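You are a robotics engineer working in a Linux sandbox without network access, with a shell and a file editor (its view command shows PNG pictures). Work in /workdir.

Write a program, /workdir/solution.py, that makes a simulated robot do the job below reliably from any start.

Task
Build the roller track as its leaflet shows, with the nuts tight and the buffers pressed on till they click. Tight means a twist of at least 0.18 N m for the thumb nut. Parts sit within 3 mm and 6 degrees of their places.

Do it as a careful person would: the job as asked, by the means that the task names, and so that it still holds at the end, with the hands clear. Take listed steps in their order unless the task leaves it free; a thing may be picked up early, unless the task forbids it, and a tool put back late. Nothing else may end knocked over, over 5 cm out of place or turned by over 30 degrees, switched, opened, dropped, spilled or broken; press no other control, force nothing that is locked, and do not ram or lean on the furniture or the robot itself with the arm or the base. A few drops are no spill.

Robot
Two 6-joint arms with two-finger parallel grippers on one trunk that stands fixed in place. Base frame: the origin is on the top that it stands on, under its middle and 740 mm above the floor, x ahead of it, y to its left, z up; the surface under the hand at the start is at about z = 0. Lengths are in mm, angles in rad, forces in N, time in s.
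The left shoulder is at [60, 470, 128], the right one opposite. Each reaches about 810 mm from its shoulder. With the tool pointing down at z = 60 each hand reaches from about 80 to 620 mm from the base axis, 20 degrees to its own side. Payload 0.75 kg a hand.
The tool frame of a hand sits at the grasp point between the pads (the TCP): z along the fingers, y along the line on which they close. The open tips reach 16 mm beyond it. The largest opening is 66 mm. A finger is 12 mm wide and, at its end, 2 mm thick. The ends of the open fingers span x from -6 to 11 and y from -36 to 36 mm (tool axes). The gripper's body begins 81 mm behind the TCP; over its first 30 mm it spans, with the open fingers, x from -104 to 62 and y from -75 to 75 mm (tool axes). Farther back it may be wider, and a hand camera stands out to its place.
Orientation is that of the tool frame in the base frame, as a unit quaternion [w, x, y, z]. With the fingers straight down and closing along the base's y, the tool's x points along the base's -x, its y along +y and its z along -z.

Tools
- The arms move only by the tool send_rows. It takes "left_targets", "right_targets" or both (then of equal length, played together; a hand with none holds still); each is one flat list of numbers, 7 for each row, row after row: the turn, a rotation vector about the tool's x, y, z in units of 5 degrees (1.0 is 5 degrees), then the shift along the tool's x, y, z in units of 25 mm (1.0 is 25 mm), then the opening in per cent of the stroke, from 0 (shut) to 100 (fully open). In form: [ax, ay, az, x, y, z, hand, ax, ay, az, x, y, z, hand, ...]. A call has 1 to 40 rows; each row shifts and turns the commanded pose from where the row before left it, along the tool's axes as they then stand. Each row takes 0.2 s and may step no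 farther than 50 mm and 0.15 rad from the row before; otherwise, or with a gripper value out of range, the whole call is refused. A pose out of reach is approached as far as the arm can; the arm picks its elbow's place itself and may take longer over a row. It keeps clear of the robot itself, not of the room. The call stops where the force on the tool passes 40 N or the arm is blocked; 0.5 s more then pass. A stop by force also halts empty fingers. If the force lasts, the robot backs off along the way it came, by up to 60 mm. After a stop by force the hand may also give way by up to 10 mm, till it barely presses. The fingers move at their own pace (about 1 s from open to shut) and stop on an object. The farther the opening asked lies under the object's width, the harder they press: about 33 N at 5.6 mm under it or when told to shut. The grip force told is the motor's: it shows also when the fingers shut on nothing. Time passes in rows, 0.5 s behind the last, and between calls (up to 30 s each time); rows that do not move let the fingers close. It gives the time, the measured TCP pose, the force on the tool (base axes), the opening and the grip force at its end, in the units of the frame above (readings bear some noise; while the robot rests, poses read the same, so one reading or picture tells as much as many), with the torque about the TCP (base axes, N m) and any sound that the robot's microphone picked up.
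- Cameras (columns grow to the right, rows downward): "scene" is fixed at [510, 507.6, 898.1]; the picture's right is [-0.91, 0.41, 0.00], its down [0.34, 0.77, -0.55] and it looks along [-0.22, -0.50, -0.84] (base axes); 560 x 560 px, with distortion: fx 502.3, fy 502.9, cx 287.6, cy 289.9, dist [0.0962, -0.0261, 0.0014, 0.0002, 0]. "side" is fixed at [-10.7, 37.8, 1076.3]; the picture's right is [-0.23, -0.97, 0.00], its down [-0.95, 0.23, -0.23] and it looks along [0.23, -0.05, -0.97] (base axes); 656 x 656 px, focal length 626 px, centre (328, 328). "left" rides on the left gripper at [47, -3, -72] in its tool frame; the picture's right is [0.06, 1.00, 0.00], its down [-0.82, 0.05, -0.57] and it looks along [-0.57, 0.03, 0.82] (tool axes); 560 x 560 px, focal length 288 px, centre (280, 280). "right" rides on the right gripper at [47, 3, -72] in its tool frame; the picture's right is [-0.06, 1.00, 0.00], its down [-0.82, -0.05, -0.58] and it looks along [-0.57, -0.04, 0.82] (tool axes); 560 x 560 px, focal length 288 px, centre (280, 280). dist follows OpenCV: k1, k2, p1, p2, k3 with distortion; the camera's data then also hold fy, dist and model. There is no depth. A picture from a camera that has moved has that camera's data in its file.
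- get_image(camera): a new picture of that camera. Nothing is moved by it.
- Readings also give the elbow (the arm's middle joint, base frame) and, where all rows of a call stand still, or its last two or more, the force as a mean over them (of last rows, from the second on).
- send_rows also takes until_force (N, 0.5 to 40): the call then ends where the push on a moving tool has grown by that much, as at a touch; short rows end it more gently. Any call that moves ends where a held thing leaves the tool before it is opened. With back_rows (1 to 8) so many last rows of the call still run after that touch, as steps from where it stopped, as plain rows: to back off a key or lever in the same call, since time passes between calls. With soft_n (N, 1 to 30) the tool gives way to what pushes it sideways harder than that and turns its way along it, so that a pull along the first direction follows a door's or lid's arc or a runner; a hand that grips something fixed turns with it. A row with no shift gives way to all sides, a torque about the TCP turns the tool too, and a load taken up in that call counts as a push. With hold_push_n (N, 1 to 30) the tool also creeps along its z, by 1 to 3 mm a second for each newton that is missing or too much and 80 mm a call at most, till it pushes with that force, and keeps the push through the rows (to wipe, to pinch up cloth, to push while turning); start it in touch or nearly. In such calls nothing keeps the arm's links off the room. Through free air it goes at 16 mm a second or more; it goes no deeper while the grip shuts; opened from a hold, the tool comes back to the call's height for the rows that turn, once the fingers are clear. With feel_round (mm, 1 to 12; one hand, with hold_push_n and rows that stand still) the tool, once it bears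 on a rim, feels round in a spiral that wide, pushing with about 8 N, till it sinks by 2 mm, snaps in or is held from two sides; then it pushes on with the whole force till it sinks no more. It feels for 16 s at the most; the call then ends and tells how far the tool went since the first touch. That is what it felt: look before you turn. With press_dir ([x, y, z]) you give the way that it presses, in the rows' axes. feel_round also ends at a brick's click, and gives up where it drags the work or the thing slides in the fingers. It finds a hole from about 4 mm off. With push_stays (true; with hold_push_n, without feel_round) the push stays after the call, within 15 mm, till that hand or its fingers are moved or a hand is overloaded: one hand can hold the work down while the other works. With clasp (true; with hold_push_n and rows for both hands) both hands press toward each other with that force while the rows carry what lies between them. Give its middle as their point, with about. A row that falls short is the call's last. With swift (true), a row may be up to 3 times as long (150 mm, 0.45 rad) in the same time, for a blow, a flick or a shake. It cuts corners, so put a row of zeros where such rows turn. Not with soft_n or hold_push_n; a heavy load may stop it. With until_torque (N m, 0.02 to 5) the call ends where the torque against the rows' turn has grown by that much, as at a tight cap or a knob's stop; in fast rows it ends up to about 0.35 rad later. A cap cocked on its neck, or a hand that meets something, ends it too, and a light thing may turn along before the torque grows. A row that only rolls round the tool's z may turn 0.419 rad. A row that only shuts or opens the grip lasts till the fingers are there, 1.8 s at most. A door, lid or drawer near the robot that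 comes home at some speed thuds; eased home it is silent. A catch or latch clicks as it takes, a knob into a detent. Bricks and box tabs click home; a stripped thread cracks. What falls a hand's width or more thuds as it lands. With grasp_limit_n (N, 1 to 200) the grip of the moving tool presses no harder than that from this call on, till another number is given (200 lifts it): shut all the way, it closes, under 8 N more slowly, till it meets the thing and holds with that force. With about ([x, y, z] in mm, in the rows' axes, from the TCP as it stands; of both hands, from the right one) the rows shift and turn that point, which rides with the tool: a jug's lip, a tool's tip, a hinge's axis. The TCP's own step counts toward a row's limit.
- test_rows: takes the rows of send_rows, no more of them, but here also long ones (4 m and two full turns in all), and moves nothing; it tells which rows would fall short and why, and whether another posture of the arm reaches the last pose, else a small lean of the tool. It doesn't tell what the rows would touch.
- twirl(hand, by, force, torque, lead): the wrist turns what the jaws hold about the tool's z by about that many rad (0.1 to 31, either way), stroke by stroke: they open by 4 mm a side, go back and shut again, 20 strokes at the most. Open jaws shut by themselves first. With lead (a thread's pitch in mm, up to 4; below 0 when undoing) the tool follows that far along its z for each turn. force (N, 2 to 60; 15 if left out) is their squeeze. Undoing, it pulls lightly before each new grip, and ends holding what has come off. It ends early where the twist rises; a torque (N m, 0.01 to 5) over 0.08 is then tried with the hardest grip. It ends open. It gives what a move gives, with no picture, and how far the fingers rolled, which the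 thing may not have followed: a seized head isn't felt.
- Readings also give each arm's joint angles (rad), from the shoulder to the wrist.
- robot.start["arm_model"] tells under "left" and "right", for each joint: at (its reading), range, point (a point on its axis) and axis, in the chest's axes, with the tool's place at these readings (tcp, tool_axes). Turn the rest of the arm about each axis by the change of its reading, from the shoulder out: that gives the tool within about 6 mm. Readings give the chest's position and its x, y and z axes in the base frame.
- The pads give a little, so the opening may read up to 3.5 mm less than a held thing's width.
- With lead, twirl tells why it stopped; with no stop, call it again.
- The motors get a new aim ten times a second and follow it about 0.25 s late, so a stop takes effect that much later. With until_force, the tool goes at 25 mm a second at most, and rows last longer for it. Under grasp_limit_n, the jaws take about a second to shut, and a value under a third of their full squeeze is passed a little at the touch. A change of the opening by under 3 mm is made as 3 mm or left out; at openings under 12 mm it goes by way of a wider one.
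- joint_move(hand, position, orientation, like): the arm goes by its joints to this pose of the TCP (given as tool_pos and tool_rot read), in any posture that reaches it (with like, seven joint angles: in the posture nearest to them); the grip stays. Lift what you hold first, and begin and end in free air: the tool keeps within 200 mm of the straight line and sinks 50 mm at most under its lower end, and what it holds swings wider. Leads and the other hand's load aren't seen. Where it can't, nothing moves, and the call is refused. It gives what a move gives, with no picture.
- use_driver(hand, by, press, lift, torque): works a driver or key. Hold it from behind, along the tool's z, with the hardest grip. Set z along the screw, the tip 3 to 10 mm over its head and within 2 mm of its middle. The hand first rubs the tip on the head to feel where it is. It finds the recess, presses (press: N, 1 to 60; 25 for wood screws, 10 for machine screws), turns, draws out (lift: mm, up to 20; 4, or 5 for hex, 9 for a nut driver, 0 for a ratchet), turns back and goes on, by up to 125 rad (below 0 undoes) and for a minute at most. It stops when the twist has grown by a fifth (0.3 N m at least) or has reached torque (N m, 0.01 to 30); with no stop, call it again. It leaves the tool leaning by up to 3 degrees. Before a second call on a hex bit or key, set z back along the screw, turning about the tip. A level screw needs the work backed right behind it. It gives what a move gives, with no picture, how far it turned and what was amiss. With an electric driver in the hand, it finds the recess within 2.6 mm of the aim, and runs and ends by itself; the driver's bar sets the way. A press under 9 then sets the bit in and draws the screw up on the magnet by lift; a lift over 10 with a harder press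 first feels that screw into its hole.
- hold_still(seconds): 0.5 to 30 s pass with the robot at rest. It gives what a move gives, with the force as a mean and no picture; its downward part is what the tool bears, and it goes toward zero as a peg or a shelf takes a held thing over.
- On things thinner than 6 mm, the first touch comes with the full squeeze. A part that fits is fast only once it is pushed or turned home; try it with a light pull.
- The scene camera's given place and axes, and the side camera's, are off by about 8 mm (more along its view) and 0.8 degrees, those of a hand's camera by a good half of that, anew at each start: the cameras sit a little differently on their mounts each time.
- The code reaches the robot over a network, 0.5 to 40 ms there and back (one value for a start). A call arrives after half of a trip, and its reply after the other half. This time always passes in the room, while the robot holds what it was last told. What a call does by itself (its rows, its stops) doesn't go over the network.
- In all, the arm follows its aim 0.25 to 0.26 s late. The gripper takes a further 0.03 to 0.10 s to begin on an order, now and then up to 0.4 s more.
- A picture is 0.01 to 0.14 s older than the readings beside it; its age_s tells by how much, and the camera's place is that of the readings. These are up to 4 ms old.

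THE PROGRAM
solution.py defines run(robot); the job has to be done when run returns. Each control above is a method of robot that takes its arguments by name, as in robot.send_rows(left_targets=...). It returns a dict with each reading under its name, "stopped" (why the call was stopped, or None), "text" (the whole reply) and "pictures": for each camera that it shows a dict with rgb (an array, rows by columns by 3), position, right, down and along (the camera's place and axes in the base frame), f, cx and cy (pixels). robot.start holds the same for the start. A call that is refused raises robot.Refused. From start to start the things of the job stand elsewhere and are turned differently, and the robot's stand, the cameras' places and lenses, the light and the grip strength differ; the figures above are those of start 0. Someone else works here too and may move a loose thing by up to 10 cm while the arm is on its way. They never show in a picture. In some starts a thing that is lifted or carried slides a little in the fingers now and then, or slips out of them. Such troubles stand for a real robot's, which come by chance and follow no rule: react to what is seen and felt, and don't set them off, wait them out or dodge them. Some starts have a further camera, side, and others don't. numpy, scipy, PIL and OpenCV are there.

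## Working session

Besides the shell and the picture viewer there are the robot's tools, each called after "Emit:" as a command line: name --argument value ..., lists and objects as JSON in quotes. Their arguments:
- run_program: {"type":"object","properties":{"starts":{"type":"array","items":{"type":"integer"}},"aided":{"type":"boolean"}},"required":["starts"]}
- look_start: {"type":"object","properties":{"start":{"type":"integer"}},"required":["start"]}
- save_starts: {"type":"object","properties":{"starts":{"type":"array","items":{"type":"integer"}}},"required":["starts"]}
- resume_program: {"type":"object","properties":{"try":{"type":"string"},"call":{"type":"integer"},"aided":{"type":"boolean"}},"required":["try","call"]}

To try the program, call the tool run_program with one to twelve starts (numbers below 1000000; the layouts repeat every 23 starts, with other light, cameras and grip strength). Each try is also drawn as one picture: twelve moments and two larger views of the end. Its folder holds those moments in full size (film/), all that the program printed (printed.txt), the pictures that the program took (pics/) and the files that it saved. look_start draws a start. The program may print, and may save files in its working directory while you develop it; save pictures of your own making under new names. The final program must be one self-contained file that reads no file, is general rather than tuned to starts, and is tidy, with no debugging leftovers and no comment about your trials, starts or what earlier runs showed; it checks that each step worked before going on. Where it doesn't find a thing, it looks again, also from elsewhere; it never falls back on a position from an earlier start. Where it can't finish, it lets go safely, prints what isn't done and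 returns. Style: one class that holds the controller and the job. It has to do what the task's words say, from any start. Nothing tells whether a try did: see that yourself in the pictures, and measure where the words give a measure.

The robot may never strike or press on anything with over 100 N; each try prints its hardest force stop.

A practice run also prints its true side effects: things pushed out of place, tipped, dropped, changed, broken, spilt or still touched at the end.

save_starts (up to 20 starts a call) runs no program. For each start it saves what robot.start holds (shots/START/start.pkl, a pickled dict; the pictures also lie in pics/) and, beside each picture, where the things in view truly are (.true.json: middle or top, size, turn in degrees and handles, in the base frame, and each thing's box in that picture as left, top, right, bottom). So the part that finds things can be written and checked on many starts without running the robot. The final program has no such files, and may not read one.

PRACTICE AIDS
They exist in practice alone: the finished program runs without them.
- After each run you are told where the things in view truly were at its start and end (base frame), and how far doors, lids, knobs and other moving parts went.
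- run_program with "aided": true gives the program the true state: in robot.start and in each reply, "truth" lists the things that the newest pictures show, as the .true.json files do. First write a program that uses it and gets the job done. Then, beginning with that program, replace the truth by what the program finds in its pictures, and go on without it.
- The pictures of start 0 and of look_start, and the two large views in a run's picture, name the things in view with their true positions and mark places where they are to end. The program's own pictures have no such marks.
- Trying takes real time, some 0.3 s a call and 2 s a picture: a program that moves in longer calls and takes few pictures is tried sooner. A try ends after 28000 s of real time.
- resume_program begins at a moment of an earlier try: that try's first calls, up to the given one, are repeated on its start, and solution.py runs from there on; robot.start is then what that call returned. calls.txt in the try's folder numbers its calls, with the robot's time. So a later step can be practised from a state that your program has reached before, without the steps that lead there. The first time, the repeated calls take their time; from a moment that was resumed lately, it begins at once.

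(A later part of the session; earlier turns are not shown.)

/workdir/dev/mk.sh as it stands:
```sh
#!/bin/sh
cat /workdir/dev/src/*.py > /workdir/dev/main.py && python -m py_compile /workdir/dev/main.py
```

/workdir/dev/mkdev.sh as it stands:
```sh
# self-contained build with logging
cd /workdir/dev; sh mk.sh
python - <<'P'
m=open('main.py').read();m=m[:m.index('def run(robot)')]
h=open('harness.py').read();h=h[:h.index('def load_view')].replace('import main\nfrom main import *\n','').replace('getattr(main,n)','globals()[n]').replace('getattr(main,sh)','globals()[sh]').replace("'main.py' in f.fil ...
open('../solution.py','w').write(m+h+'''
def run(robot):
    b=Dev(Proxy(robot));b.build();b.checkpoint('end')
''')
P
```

```bash
cd /workdir/dev; cat src/4_motion.py; sed -n 1,291p src/2_shapes.py | sed -n '60,291p'
```

```text
# ------------------------------------------------------------------------------------------------------- the job

class TrackBuilder:
    """Drives both arms and does the job. A step that goes wrong raises RuntimeError and is tried anew."""

    def __init__(self, robot):
        self.robot, self.reading = robot, robot.start
        self.arms = {hand: Record(aim=self.joints(hand), slack=np.zeros(6), gap=STROKE, load=None, span=0, wood=None,
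                                  mount=CAMERA[hand], mount_doubt=np.diag([4, 4, 4, 0.015, 0.015, 0.015]) ** 2)
                     for hand in SIDE}
        self.errors, self.mishaps = np.zeros(39), (RuntimeError, robot.Refused)
        self.frame, self.parts, self.clicked = None, [], False
        self.attempt, self.failures, self.frame_lost = None, [], False
        self.fixtures = {"robot": (ROBOT, np.eye(4)), "walls": (walls(-585, 690), np.eye(4)),
                         "leaflet": (solid(boxes=[((0, -400, 0), (4, 250, 305))]), shift(500, 0, 0) @ LEAFLET_LEAN),
                         "unseen": (solid(boxes=[((-100, -800, 0), (800, 800, 128))]), np.eye(4))}
        self.adopt(self.errors)

    # ---- where the arms are

    def joints(self, hand):
        """The joint angles as read, made finer with the pose that is read beside them."""
        joints = np.delete(self.reading[hand + "_joint angles"], 2)
        pose, weights = forward(hand, joints), np.repeat([1 / 0.15, 1 / 0.0012], 3)
        read = Rotation.from_quat(np.roll(self.reading[hand + "_tool_rot"], -1))
        miss = np.r_[self.reading[hand + "_tool_pos"] - pose[:3, 3],
                     (read * Rotation.from_matrix(pose[:3, :3].T)).as_rotvec()]
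        effect = jacobian(hand, joints) * weights[:, None]
        return joints + np.linalg.solve(effect.T @ effect + np.eye(6) / 0.0007 ** 2, effect.T @ (miss * weights))

    def model(self, hand, errors):
        """An arm's joint offsets, its camera's pose on the tool and the error of its stand."""
        own, foot = errors[:36].reshape(2, 18)[int(hand == "right")], shift(SHOULDER[hand] - 48 * Z)
        return own[:6], twist(own[6:12]) @ self.arms[hand].mount, foot @ twist(own[12:]) @ inv(foot)

    def adopt(self, errors):
        self.errors = errors
        for hand, arm in self.arms.items():
            arm.offsets, arm.camera, arm.stand = self.model(hand, errors)

    def tool(self, hand, joints=None):
        """Where the tool truly is, now or at these joint readings."""
        arm = self.arms[hand]
        return arm.stand @ forward(hand, (self.joints(hand) if joints is None else joints) + arm.offsets)

    def posture(self, hand, pose):
        """The joint readings at which the tool truly has this pose."""
        return inverse(hand, inv(self.arms[hand].stand) @ pose) - self.arms[hand].offsets

    def room(self, hand, pose):
        """How far a pose is within reach, as an angle; below zero it is out of reach or too near the arm's foot."""
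        joints = self.posture(hand, pose)
        body = pose[:3, 3] - 100 * pose[:3, 2] - SHOULDER[hand]
        out = norm(body[:2])
        foot = 166 + 22 * abs(pose[:2, 1] @ body[:2]) / out - 0.3 * max(body[2] + 10, 0)
        return min(joint_room(joints), joint_room(joints + self.arms[hand].offsets) + 0.05, (out - foot) / 100)

    # ---- what is in the way

    def things(self, *without):
        """Shapes and poses of all that stands on the table."""
        lying = [part for part in self.parts
                 if part.hand is None and not part.lost and all(part is not other for other in without)]
        return ([(FRAME, self.frame)] * (self.frame is not None) + list(self.fixtures.values())
                + [(part.kind.shape, self.place(part)) for part in lying]
                + [part.holder for part in self.parts if part.holder])

    def place(self, part):
        if part.hand:
            return self.tool(part.hand) @ part.grip
        return part.pose if part.seat is None else self.frame @ part.seat

    def put(self, part, pose):
        """Note where a part lies; one that lies on the frame goes where the frame goes."""
        local = inv(self.frame) @ pose
        riding = (abs(local[:2, 3]) < (168, 87)).all() and local[2, 3] > 30
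        part.pose, part.seat, part.hand = pose, local if riding else None, None

    def body(self, hand, joints, gap, load=None):
        """Balls that cover the gripper, the forearm and a load, in the base frame."""
        balls = gripper_balls(round(gap))
        if load is not None:
            balls = np.r_[balls, carried(load.grip, load.kind.balls)]
        pose, _, points = chain(hand, joints + self.arms[hand].offsets)
        forearm = np.c_[np.linspace(points[3], points[2], 6)[1:], [42, 42, 42, 55, 76]]
        return np.r_[carried(self.arms[hand].stand @ pose, balls), forearm]

    def gauge(self, hand, gap, load=None, without=(), berth=0.):
        """A function that tells how far a posture keeps from the table, the things on it and the other arm."""
        things = [(shape, inv(pose)) for shape, pose in self.things(*without)]
        other = self.body(OTHER[hand], self.joints(OTHER[hand]), self.reading[OTHER[hand] + "_grip_width"])

        def clearance(joints):
            balls = self.body(hand, joints, gap, load)
            elbow = chain(hand, joints)[2][2]
            upper_arm = np.c_[np.linspace(SHOULDER[hand], elbow, 6)[:4], [50] * 4]
            gaps = [balls[:, 2]] + [distance(shape, apply(back, balls[:, :3])) for shape, back in things]
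            return min((np.min(gaps, 0) - balls[:, 3]).min(), apart(balls[:-5], upper_arm), apart(balls, other) - berth)

        return clearance

    # ---- moving

    def call(self, control, **arguments):
        self.reading = getattr(self.robot, control)(**arguments)
        self.clicked = self.clicked or any("heard" in line and ("snap" in line or "click" in line)
                                           for line in self.reading["text"].splitlines())
        return self.reading["stopped"]

    def send(self, hand, aims, gap=None, rest=0, **options):
        """Aim the joints at these angles, a row for each, then rest for some rows.

        Tells whether a twist that was asked for ended the call. Any other stop is a mishap.
        """
        arm = self.arms[hand]
        arm.gap = arm.gap if gap is None else min(gap, STROKE)
        aims = [arm.aim, *aims]
        poses = [forward(hand, aim) for aim in aims]
        steps = [untwist(inv(one) @ two) for one, two in zip(poses, poses[1:])] + [np.zeros(6)] * rest
        rows = np.round([[*step[3:] / (5 * DEG), *step[:3] / 25, arm.gap / STROKE * 100] for step in steps], 7)
        for change in np.diff(aims, axis=0):
            arm.slack = np.clip(arm.slack + change / PLAY, -1, 1)
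        arm.aim = aims[-1]
        for piece in np.array_split(rows, -(-len(rows) // 40)):
            stopped = self.call("send_rows", **{hand + "_targets": piece.ravel().tolist()}, **options)
            if stopped or "out of reach" in self.reading["text"]:
                arm.aim, arm.slack = self.joints(hand), np.zeros(6)
                if "until_torque" in options and "torque grew" in self.reading["text"]:
                    return True
                raise RuntimeError(f"the {hand} arm was stopped: {stopped or 'out of reach'}")
        return False

    def roll(self, hand, angle, step=0.4, **options):
        """Turn the tool about its own axis by the last joint alone; clockwise is positive when it points down."""
        aim = self.arms[hand].aim
        aims = np.linspace(aim, aim + SIDE[hand] * angle * LAST_JOINT, int(abs(angle) / step) + 2)
        return self.send(hand, aims[1:], **options)

    def feel(self, hand):
        """Press down lightly and feel round in a small spiral, till what the hand holds sinks."""
        self.ease(hand)
        self.call("send_rows", **{hand + "_targets": [0] * 7}, hold_push_n=6, feel_round=2,
                  press_dir=(-forward(hand, self.joints(hand))[2, :3]).tolist())
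        self.arms[hand].slack = np.zeros(6)
        self.rebase(hand)

    def rebase(self, hand):
        """In free air the aim leads the joints by their friction alone; this keeps errors from adding up."""
        arm = self.arms[hand]
        arm.aim = self.joints(hand) + SAG + arm.slack * PLAY

    def ease(self, hand):
        """Take off the push with which the arm bears on something."""
        arm, now = self.arms[hand], self.joints(hand)
        lag = np.clip(arm.aim - now, SAG - PLAY, SAG + PLAY)
        if abs(arm.aim - now - lag).max() > 0.003:
            self.send(hand, np.linspace(arm.aim, now + lag, 3)[1:])
            arm.slack = (lag - SAG) / PLAY

    def line(self, hand, start, end, step=10.):
        """Postures along the straight way between two poses, without the first."""
        way = untwist(inv(start) @ end)
        count = int(max(norm(way[:3]), 250 * norm(way[3:])) / step) + 1
        return [self.posture(hand, between(start, end, k / count)) for k in range(1, count + 1)]

    def move(self, hand, target, point=PAD, step=15.):
        """Take a point of the tool precisely to its place at a pose nearby.

        Each joint is led by the lag that friction gives it. Where a joint would have to turn back by a hair,
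        which it does unevenly, it stays and the others make up for it.
        """
        arm, now = self.arms[hand], self.joints(hand)
        path = np.array(self.line(hand, self.tool(hand), target, step))
        need, options = path[-1] - now, []
        effect = jacobian(hand, now, point) * np.array([1, 1, 0.35, 60, 60, 70])[:, None]
        for free in grid(*[(1, 0)] * 6):
            change = free * np.linalg.lstsq(effect * free, effect @ need, rcond=1e-4)[0]
            lead = free * (np.sign(change) - arm.slack) * PLAY * 0.8
            options.append((norm(effect @ (change - need)) ** 2 + norm(0.22 * effect * lead) ** 2, change, lead))
        _, change, lead = min(options, key=FIRST)
        aims = np.clip(arm.aim - now, SAG - PLAY - 0.012, SAG + PLAY + 0.012) + lead + [now, *(path + change - need)]
        self.send(hand, [*aims[1:-1], 0.25 * aims[-2] + 0.75 * aims[-1], aims[-1]] if abs(need).max() > 0.015
                  else aims[-1:])
        turned = self.joints(hand) - now
        arm.slack = np.where((abs(turned) > 0.001) & (turned * change > 0), np.sign(turned), arm.slack)

    def settle(self, hand, target, point=PAD, within=0.45, span=20.):
        """Move till a point of the tool, and what reaches a span beyond it, is within so many mm over its place,
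        or till the tool bears on something. Gives the rest of the way."""
        for _ in range(8):
            self.move(hand, target, point)
            error = target @ inv(self.tool(hand))
            miss = apply(target, point) - apply(self.tool(hand), point)
            there = norm([*miss[:2], span * error[1, 0]]) < within and -within - 1 < miss[2] < within + 2.5
            if there or self.reading[hand + "_contact_force"][2] > 12:
                break
        return miss

    def route(self, hand, target, gap, load):
        """Legs of postures that lead to a pose clear of everything, with a wide margin if that can be had."""
        gauge = self.gauge(hand, gap, load)
        clearance = functools.lru_cache(None)(lambda joints: gauge(np.array(joints)))

        def exits(joints):
            pose, ways = self.tool(hand, joints), [[[joints]]]
            for lift in (20, 45, 80, 120):
                for end in (shift(Z * lift) @ pose, pose @ shift(Z * -lift))[:1 + (load is None)]:
                    leg = [joints, *self.line(hand, pose, end)]
                    if min(map(joint_room, leg)) > -0.03:
                        ways.append([leg])
            for leg, in ways[:3]:
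                for high, share in ((RAISED, 0.3), (RAISED, 0.6), (RAISED, 1), (TUCKED, 1)):
                    ways.append([leg, sweep(leg[-1], leg[-1] + share * (np.r_[joints[0], high, joints[5]] - leg[-1]))])
            return ways

        def clear(path, first, last):
            index = 0
            while index < len(path):
                spare = clearance(tuple(path[index])) - min(margin, first + margin / 7 * index - 2.5,
                                                            last + margin / 7 * (len(path) - 1 - index) - 2.5)
                if spare < 0:
                    return False
                index += 1 + int(spare / 15)
            return True

        start, goal = self.joints(hand), self.posture(hand, target)
        first, last = gauge(start), gauge(goal)
        for margin in (15, 9, 4):
            outs = [way for way in exits(start) if clear(np.vstack(way), first, np.inf)]
            ins = [way for way in exits(goal) if clear(np.vstack(way), last, np.inf)]
            routes = [[*out, sweep(out[-1][-1], back[-1][-1]), *[leg[::-1] for leg in back[::-1]]]
                      for out in outs for back in ins]
            for legs in sorted(routes, key=lambda legs: sum(map(len, legs))):
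                if clear(np.vstack(legs), first, last):
                    return legs
        raise RuntimeError(f"the {hand} arm has no clear way")

    def travel(self, hand, target, gap=None):
        """Go to a pose by a way that is clear."""
        arm = self.arms[hand]
        legs = self.route(hand, target, arm.span if arm.load else max(arm.gap, gap or 0), arm.load)
        self.ease(hand)
        self.send(hand, [legs[0][0] + HIGH, *(aim + HIGH for leg in legs for aim in paced(hand, leg))], gap)
        self.rebase(hand)

    def park(self, hand):
        resting = np.r_[0.15, RAISED, 0]
        if abs(self.joints(hand) - resting).max() > 0.1:
            self.travel(hand, self.tool(hand, resting))

        points = points[near]
        gaps = [outside(np.maximum(shape.boxes[:, :1] - points, points - shape.boxes[:, 1:]))]
        for axis, middle, radius, half, _ in shape.drums:
            local = points - middle
            gaps.append(outside(np.c_[norm(np.delete(local, axis, 1), axis=1) - radius, abs(local[:, axis]) - half]))
        out[near] = np.vstack(gaps).min(0)
    return out


def hidden(shape, points, eye, grow):
    """Which points the shape, grown by so much, hides from the eye."""
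    rays = eye - points
    rays[abs(rays) < 1e-9] = 1e-9
    first = (shape.boxes[:, 0] - grow - points[:, None]) / rays[:, None]
    last = (shape.boxes[:, 1] + grow - points[:, None]) / rays[:, None]
    out = (np.minimum(first, last).max(2).clip(0) < np.maximum(first, last).min(2).clip(None, 1)).any(1)
    for axis, middle, radius, half, _ in shape.drums:
        local = points - middle
        across, way = np.delete(local, axis, 1), np.delete(rays, axis, 1)
        length = (way ** 2).sum(1)
        nearest = -(across * way).sum(1) / length
        chord = np.sqrt((nearest ** 2 - ((across ** 2).sum(1) - (radius + grow) ** 2) / length).clip(0))
        ends = np.sort([(end * (half + grow) - local[:, axis]) / rays[:, axis] for end in (-1, 1)], 0)
        out |= np.maximum(ends[0], nearest - chord).clip(0) < np.minimum(ends[1], nearest + chord).clip(None, 1)
    return out


# The frame's axes: x toward the buffer end, the flag's socket at +y, z up from the table.
FRAME_TOP = 49.8
NOTCHES = 86.6 - 46.04 * np.arange(6)
BRAKE_NOTCHES = (0, 3)
STUDS = [(x, y) for y in (78, -78) for x in (63.57, -120.56)]
PINS = [(131.63, 32), (131.63, -32)]
PLATE_SLOT = 154.69
SOCKET = ((117.5, 72.4, FRAME_TOP), (137.85, 85.8, 71.6))


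def frame_shape():
    end, top = 168.5, FRAME_TOP
    lines, rings, boxes, drums = box_lines(*SOCKET, (4, 4, 4)), [], [SOCKET], []
    cuts = [(x, 5.7, 4.37, 39.2) for x in NOTCHES[::-1]] + [(PLATE_SLOT, 4.7, 3.24, 16.5)]
    for side in (1, -1):
        inner, joint, outer = side * 65, side * 76, side * 87
        lines += [((-end, y, z), (end, y, z), count) for y, z, count in ((outer, top, 60), (outer, 0, 12))]
        for x in (end, -end):
            lines += [((x, outer, top), (x, inner, top), 8)] + [((x, y, 0), (x, y, top), 5) for y in (inner, outer)]
        boxes.append(((-end, joint, 0), (end, outer, top)))
        x = -end
        for middle, mouth, half, floor in cuts:
            lines += [((x, inner, top), (middle - mouth, inner, top), 8),
                      ((middle - half, inner, floor), (middle + half, inner, floor), 2)]
            for wall in (-1, 1):
                lines += [((middle + wall * mouth, inner, top), (middle + wall * mouth, joint, top), 3),
                          ((middle + wall * half, inner, floor), (middle + wall * half, inner, top - 3), 2)]
            boxes += [((x, inner, 0), (middle - mouth, joint, top)),
                      ((middle - mouth, inner, 0), (middle + mouth, joint, floor))]
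            x = middle + mouth
        lines.append(((x, inner, top), (end, inner, top), 2))
        boxes.append(((x, inner, 0), (end, joint, top)))
    for places, foot, tip, radius in ((STUDS, top, 76, 2.97), (PINS, 31.4, 47.9, 2.85)):
        drums += [(2, (x, y, (foot + tip - 1.5) / 2), 3.92, (tip - 1.5 - foot) / 2, 6) for x, y in places]
        rings += [(2, (x, y, tip), radius, 10) for x, y in places]
    for near, far, height in ((148.5, 114.9, 31.4), (16.3, -23.3, 19.5), (-123.8, -163.4, 19.5)):
        boxes.append(((near, -65, 0), (far, 65, height)))
        lines += [((x, -65, height), (x, 65, height), 25) for x in (near, far)]
        lines += [((near, y, height), (far, y, height), 8) for y in (-65, 65)]
    return solid(lines, rings, boxes, drums)


def roller_shape():
    rings = [(0, side * x * X, radius, count) for side in (1, -1)
             for x, radius, count in ((59.4, 13.8, 24), (62.9, 12.3, 16))]
    return solid(rings=rings, drums=[(0, 0 * X, 14, 59.4, 20), (0, 0 * X, 12.3, 62.9, 0), (0, 0 * X, 4, 74.5, 0)])


def rail_shape():
    box = (-136, -11, -9), (136, 11, 9)
    holes = [(2, (x, 0, z), 4.5, 12) for x in (-92.07, 92.07) for z in (9, -9)]
    return solid(box_lines(*box, (30, 6, 3)), holes, [box])


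def plate_shape():
    lines = [((-71, y, z), (71, y, z), 20) for y in (-3, 3) for z in (-39, 39)]
    lines += [((x, y, -35), (x, y, 35), 12) for y in (-3, 3) for x in (-75, 75)]
    return solid(lines, boxes=[((-75, -3, -35), (75, 3, 35)), ((-71, -3, -39), (71, 3, 39))],
                 drums=[(1, (x, 0, z), 4, 3, 4) for x in (-71, 71) for z in (-35, 35)])


def flag_shape():
    head, stem = ((-23, -2.5, 16), (23, 2.5, 60)), ((-6, -2.5, -60), (6, 2.5, 16))
    return solid(box_lines(*head, (10, 1, 8)) + box_lines(*stem, (2, 0, 12)), boxes=[head, stem])


def nut_shape():
    rings = [(2, z * Z, radius, count) for z, radius, count in (
        (9, 13.07, 24), (9, 4.25, 20), (-2, 13.07, 16), (-9, 7, 14), (-9, 4.25, 14))]
    return solid(rings=rings, drums=[(2, 3.5 * Z, 13.07, 5.5, 3), (2, -5 * Z, 7, 4, 2)])


def buffer_shape():
    return solid(rings=[(2, -19.9 * Z, 10.7, 32)], drums=[(2, -1.7 * Z, 10.7, 18.2, 10), (2, 0 * Z, 7.3, 19.9, 0)],
                 fillet=(16.5, 7.3, 3.4, 40))


def grid(*ranges):
    return np.array(list(itertools.product(*ranges)), float)


def spins(axis, count):
    return [turn(axis * 2 * np.pi * k / count) for k in range(count)]


def roller_kind(colour, count):
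    return Record(
        shape=roller_shape(), colour=colour, count=count, width=28, play=9, lift=26, depth=11, loose=0, leeway=2.5,
        skin=grid(range(-50, 51, 10), [0], [0]),
        balls=np.r_[grid(range(-50, 51, 10), [0], [0], [14]), grid((-70, 70), [0], [0], [4])],
        alike=[flip @ spin for flip in spins(Z, 2) for spin in spins(X, 48)],
        holds=[(0, 0, 4, 7, 0)], tilts=(0, 12, 24),
        rests=[(np.eye(4), 22, (120, 28), (22,))], falls=[(np.eye(4), 14, (120, 28), (14,))])


# For each kind of part, in axes at its middle:
#   width, play  what the fingers close on, and how much wider they open to go round it
#   lift, depth  how far above its place it is free to travel, and how far it goes into its place
#   loose        how far above its place it rests till it is pressed or screwed on
#   leeway       how far from its place it may seem in a picture when it is there
#   skin, balls  points that show its colour, and balls that cover it
#   alike        turns that leave it looking the same
#   holds, tilts which point (x, z) may be held at which point (x, z) of the tool at what cost, and at what angles
#   rests        how it may lie: turn, height, size of its outline from above, heights at which it fills that outline
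KINDS = {
    "steel roller": roller_kind("grey", 4),
    "brake roller": roller_kind("orange", 2),
    "buffer": Record(
        shape=buffer_shape(), colour="black", count=2, width=22, play=10, lift=30, depth=16.5, loose=5, leeway=2.5,
        skin=grid([-4, 4], [-4, 4], [-14, 0, 14]), balls=grid([0], [0], (-9, 0, 9), [12]),
        alike=spins(Z, 24), holds=[(0, 7, 4, 10, 0), (0, 7, 4, 12.5, 1.2), (0, 0, 4, 13, 1.5), (0, -7, 4, 12.5, 2)],
        tilts=(0, 15, 30, 38, 45, 52, 60, 75, 90, 105, 120),
        rests=[(turn(Y * 90 * DEG), 11, (40, 22), (11,))], falls=[(np.eye(4), 20, (22, 22), (4, 36))]),
    "stop plate": Record(
        shape=plate_shape(), colour="red", count=1, width=6, play=16, lift=48, depth=33.5, loose=0, leeway=2.5,
        skin=grid(range(-66, 67, 12), [0], (-10, 10, 30)), balls=grid(range(-70, 71, 14), [0], range(-35, 36, 14), [4]),
        alike=spins(Z, 2), holds=[(0, 26, 4, 8, 0), (-30, 28, 4, 8, 0.6), (30, 28, 4, 8, 0.6)], tilts=(0, 15, 30, 42),
        rests=[(np.eye(4), 45, (150, 6), (30, 80))], falls=[]),
    "rail": Record(
        shape=rail_shape(), colour="yellow", count=2, width=22, play=11, lift=40, depth=26.2, loose=0, leeway=5,
        skin=grid(range(-130, 131, 20), (-6, 6), [8]), balls=grid(range(-126, 127, 14), [0], [2], [11]),
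        alike=spins(Z, 2), holds=[(0, 3, 4, 8, 0), (0, 4, 4, 10, 0.5)], tilts=(0, 10, 20, 30, 40),
        rests=[(np.eye(4), 9, (272, 22), (2, 17))], falls=[(turn(X * 90 * DEG), 11, (272, 18), (2, 21))]),
    "thumb nut": Record(
        shape=nut_shape(), colour="yellow", count=4, width=26.5, play=11, lift=24, depth=8.7, loose=6.8, leeway=3,
        skin=grid((-7, 7), (-7, 7), (3, 8)), balls=grid([0], [0], [4], [13]),
        alike=spins(Z, 24), holds=[(0, 3.5, 1.5, 8, 0)], tilts=(0, 12, 24, 36, 48, 58, 122, 135),
        rests=[(np.eye(4), 9, (26, 26), (6, 17))],
        falls=[(spin @ turn(Y * tilt * DEG), height, (26, width), (12,)) for tilt, height, width, ways in (
            (90, 13, 20, 12), (50, 11, 24, 12), (180, 9, 26, 1)) for spin in spins(Z, ways)]),
    "flag": Record(
        shape=flag_shape(), colour="blue", count=1, width=5, play=16, lift=36, depth=21.8, loose=0, leeway=2.5,
        skin=np.r_[grid(range(-18, 19, 6), [0], [59]), grid([0], [0], (-10, 5))],
        balls=np.r_[grid((-18, 0, 18), [0], (21, 38, 55), [6]), grid([0], [0], range(-54, 15, 10), [6])],
        alike=spins(Z, 2), holds=[(0, 40, 4, 8, 0), (0, 2, 4, 8, 0.3)], tilts=(0, 15, 30, 45, 55),
        rests=[(np.eye(4), 66, (46, 5), heights) for heights in ((86, 122), (118, 125))], falls=[]),
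}
FRAME = frame_shape()
FRAME_BALLS = grid(range(-160, 161, 10), (-76, 76), (12, 26, 40), [13])
ROLLER_SIDES = solid(drums=[(*drum[:4], drum[4] // 2) for drum in roller_shape().drums])
ACROSS = turn(Z * 90 * DEG)
SLOTS = [shift(x, 0, 43.2) @ ACROSS for x in NOTCHES]
STEPS = {"steel roller": [slot for number, slot in enumerate(SLOTS) if number not in BRAKE_NOTCHES],
         "brake roller": [SLOTS[number] for number in BRAKE_NOTCHES],
         "buffer": [shift(*pin, 51.4) for pin in PINS],
         "stop plate": [shift(PLATE_SLOT, 0, 55.5) @ ACROSS],
         "rail": [shift(-28.5, y, 58.8) for y in (78, -78)],
         "thumb nut": [shift(*stud, 76.8) for stud in STUDS],
         "flag": [shift(127.7, 79.1, 109.8)]}
LEAFLET = solid(box_lines((0, -215, 0), (1, 215, 305), (0, 40, 30)), boxes=[((0, -215, 0), (4, 215, 305))])
LEAFLET_LEAN = turn(Y * 28.6 * DEG)
TRAY = solid(boxes=[((-81, -135, 0), (81, 135, 6)), ((65, -135, 0), (81, 135, 26)), ((-65, -135, 0), (-81, 135, 26))])
HOLDERS = {"stop plate": solid(boxes=[((-50, -28, -45), (50, 28, -23)), ((-90, -28, -45), (90, 28, -39))]),
           "flag": solid(boxes=[((-13, -9.5, -66), (13, 9.5, -40)), ((-20, -28, -66), (20, 28, -60))])}
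ROBOT = solid(boxes=[((-z / 3.1, -14, z - 20), (40 - z / 3.1, 14, z + 20)) for z in range(110, 620, 40)],
              drums=[(2, (0, y, half), radius, half, 0) for y, radius, half in (
                  (0, 48, 23), (0, 35, 48), (470, 111, 6), (470, 70, 60), (-470, 111, 6), (-470, 70, 60))])

STANDOFF = shift(0, 0, -60)      # from a grip back to where the hand looks at the part
NUDGES = [(0, 0), (0, 0), (1.3, 0), (-1.3, 0), (0, 1.3), (0, -1.3)]
LOOKOUTS = np.array([(440, 70), (420, 290), (240, 270), (120, -60), (130, -230), (290, -250), (450, -80), (480, -260),
                     (620, -400), (460, -430), (400, -530), (290, -430)], float)
RUNNING_GRIP, HARD_GRIP = 12, 200      # N; the first lets the fingers slip before a thread can come to harm
TIGHT = 0.28                     # N m at the wrist: the 0.18 that are asked for, the joint's friction and a margin
NUT_HOLD = shift(0, 0, 11.5) @ DOWN     # a nut's pose in the tool's axes while it is turned
RAIL_CANTS = (0, 8, -8, 15, -15)       # degrees by which the fingers may roll a rail that lies close to something
END_OVER = turn(Y * np.pi)
EDGE_WIDTHS = {"rail": 18, "flag": 12}     # what the fingers close on when such a part has fallen over
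EDGE_GRIPS = {"rail": [(shift(4, 0, 12) @ DOWN @ turn(X * way * DEG), 0) for way in (90, -90)],
              "flag": [(shift(4, 0, reach) @ DOWN @ turn(Y * tilt * DEG) @ turn(Z * way * DEG) @ turn(X * 90 * DEG),
                        reach / 3 + abs(tilt) / 10) for reach, tilt, way in grid((10, 14.5), (0, 20, -20), (90, -90))]}
STOPOVER = 3.                    # what changing hands or grips costs in a plan


def new_part(name, pose):
    """A part lies at a pose, or in a seat of the frame, or is in a hand with a grip, or is lost."""
    return Record(name=name, kind=KINDS[name], pose=pose, seat=None, hand=None, grip=None, lost=False, done=False,
                  holder=(HOLDERS[name], pose) if name in HOLDERS else None, mishaps=0, evidence=0., doubt=0.)


def carried(pose, balls):
    return np.c_[apply(pose, balls[:, :3]), balls[:, 3]]


@functools.lru_cache(None)
def grips(name):
    """The ways to hold a kind of part: its pose in the tool's axes, and a cost."""
    kind, found = KINDS[name], []
    body = gripper_balls(0)[gripper_balls(0)[:, 2] < -70]
    tilts = sorted({way * tilt for tilt in kind.tilts for way in (1, -1)})
    for (x, z, pad_x, pad_z, cost), tilt in itertools.product(kind.holds, tilts):
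        grip = shift(pad_x, 0, pad_z) @ DOWN @ turn(Y * tilt * DEG) @ shift(-x, 0, -z)
        if apart(body, carried(grip, kind.balls)) > 0:
            found.append((grip, cost))
    return found + EDGE_GRIPS.get(name, [])


def breadth(part, grip):
    """How wide a part is between the fingers."""
    return EDGE_WIDTHS.get(part.name, part.kind.width) if abs(grip[1, 1]) < 0.7 else part.kind.width


def walls(right, ahead):
    return solid(boxes=[((-500, right - 200, 0), (1000, right, 900)), ((ahead, -900, 0), (ahead + 200, 900, 900))])
```

```bash
cd /workdir/dev; export OMP_NUM_THREADS=1; sh mk.sh; (E=3 timeout 500 python t60.py "thumb nut" part 028_start11 028_start121 | tail -12) & (E=3 timeout 500 python t60.py "thumb nut" grip 028_start1 | tail -12 > /tmp/g.txt); wait; echo; cat /tmp/g.txt; cat t67.py
```

```text
134 rms before [86.58 95.64 23.58] after [86.67 95.45 23.48] med [0.9  2.37 1.05] score [0.73 0.8  0.85] ends [0.71 0.78 0.84]
jump med [0.4 0.3 0.4 0.  0.  0. ] 90% [0.9  0.97 0.87 0.1  0.1  0.  ]

28 117 527 1 [-305. -104.  -90.] [-305. -104.  -99.] [ 0.  1. -0.] 0.90/39 ends 0.86
28 119 443 1 [ 5. -3.  3.] [ 1. -3. -1.] [  0.1 -16.8   0. ] 0.93/39 ends 0.90
28 134 584 1 [-4.  6.  1.] [-1.  6. -1.] [-0.1 -2.6  0. ] 0.78/41 ends 0.77
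117 rms before [61.94 76.92 18.65] after [61.71 76.92 19.47] med [2.07 3.23 1.21] score [0.77 0.83 0.89] ends [0.73 0.78 0.84]
jump med [0.8 0.  1.  0.  0.7 0. ] 90% [1.2  0.1  1.4  0.   1.34 0.  ]
from t62 import *
import harness
harness.log=lambda *a:None
C=list(cases('029'))
for (run,n,name,i),(run2,n2,_,i2) in zip(C,C[1:]):
    if f'{run[-3:]}/{n}' not in sys.argv[1:]: continue
    v,b=load_view(run,n);v2,_=load_view(run,n2);p=b.parts[i];t=truth_of(v,b,p);b.glances=lambda w:[v2 for _ in w];f=b.identify(v,p)
    b.put(p,f.pose@(END_OVER if t.get('tilt')==180 else np.eye(4)));p.lost=False;t0=time.time()
    try: P=TrackBuilder.plan(b,p,STEPS[name][0]);print(run[-3:],n,name,f.pose[:3,3].round(),P.stance.hand,'%.1f'%P.cost,P.stance.grip[2,:3].round(1),b.spot_pose(P.spot)[:3,3].round(),b.spot_pose(P.spot)[2,:3].round(1),'%.0fs'%(time.time()-t0))
    except RuntimeError as e: print(run[-3:],n,e,f.pose[:3,3].round(),len(b.stances(p,f.pose,b.choices(p))),'%.0fs'%(time.time()-t0))
```

```bash
cd /workdir; sh dev/mkdev.sh; wc -l solution.py; for k in 184 185 186 187 188 189 190 191 192 193 194 195; do echo -n "$((k%23)) "; done
```

```text
1987 solution.py
0 1 2 3 4 5 6 7 8 9 10 11 
```

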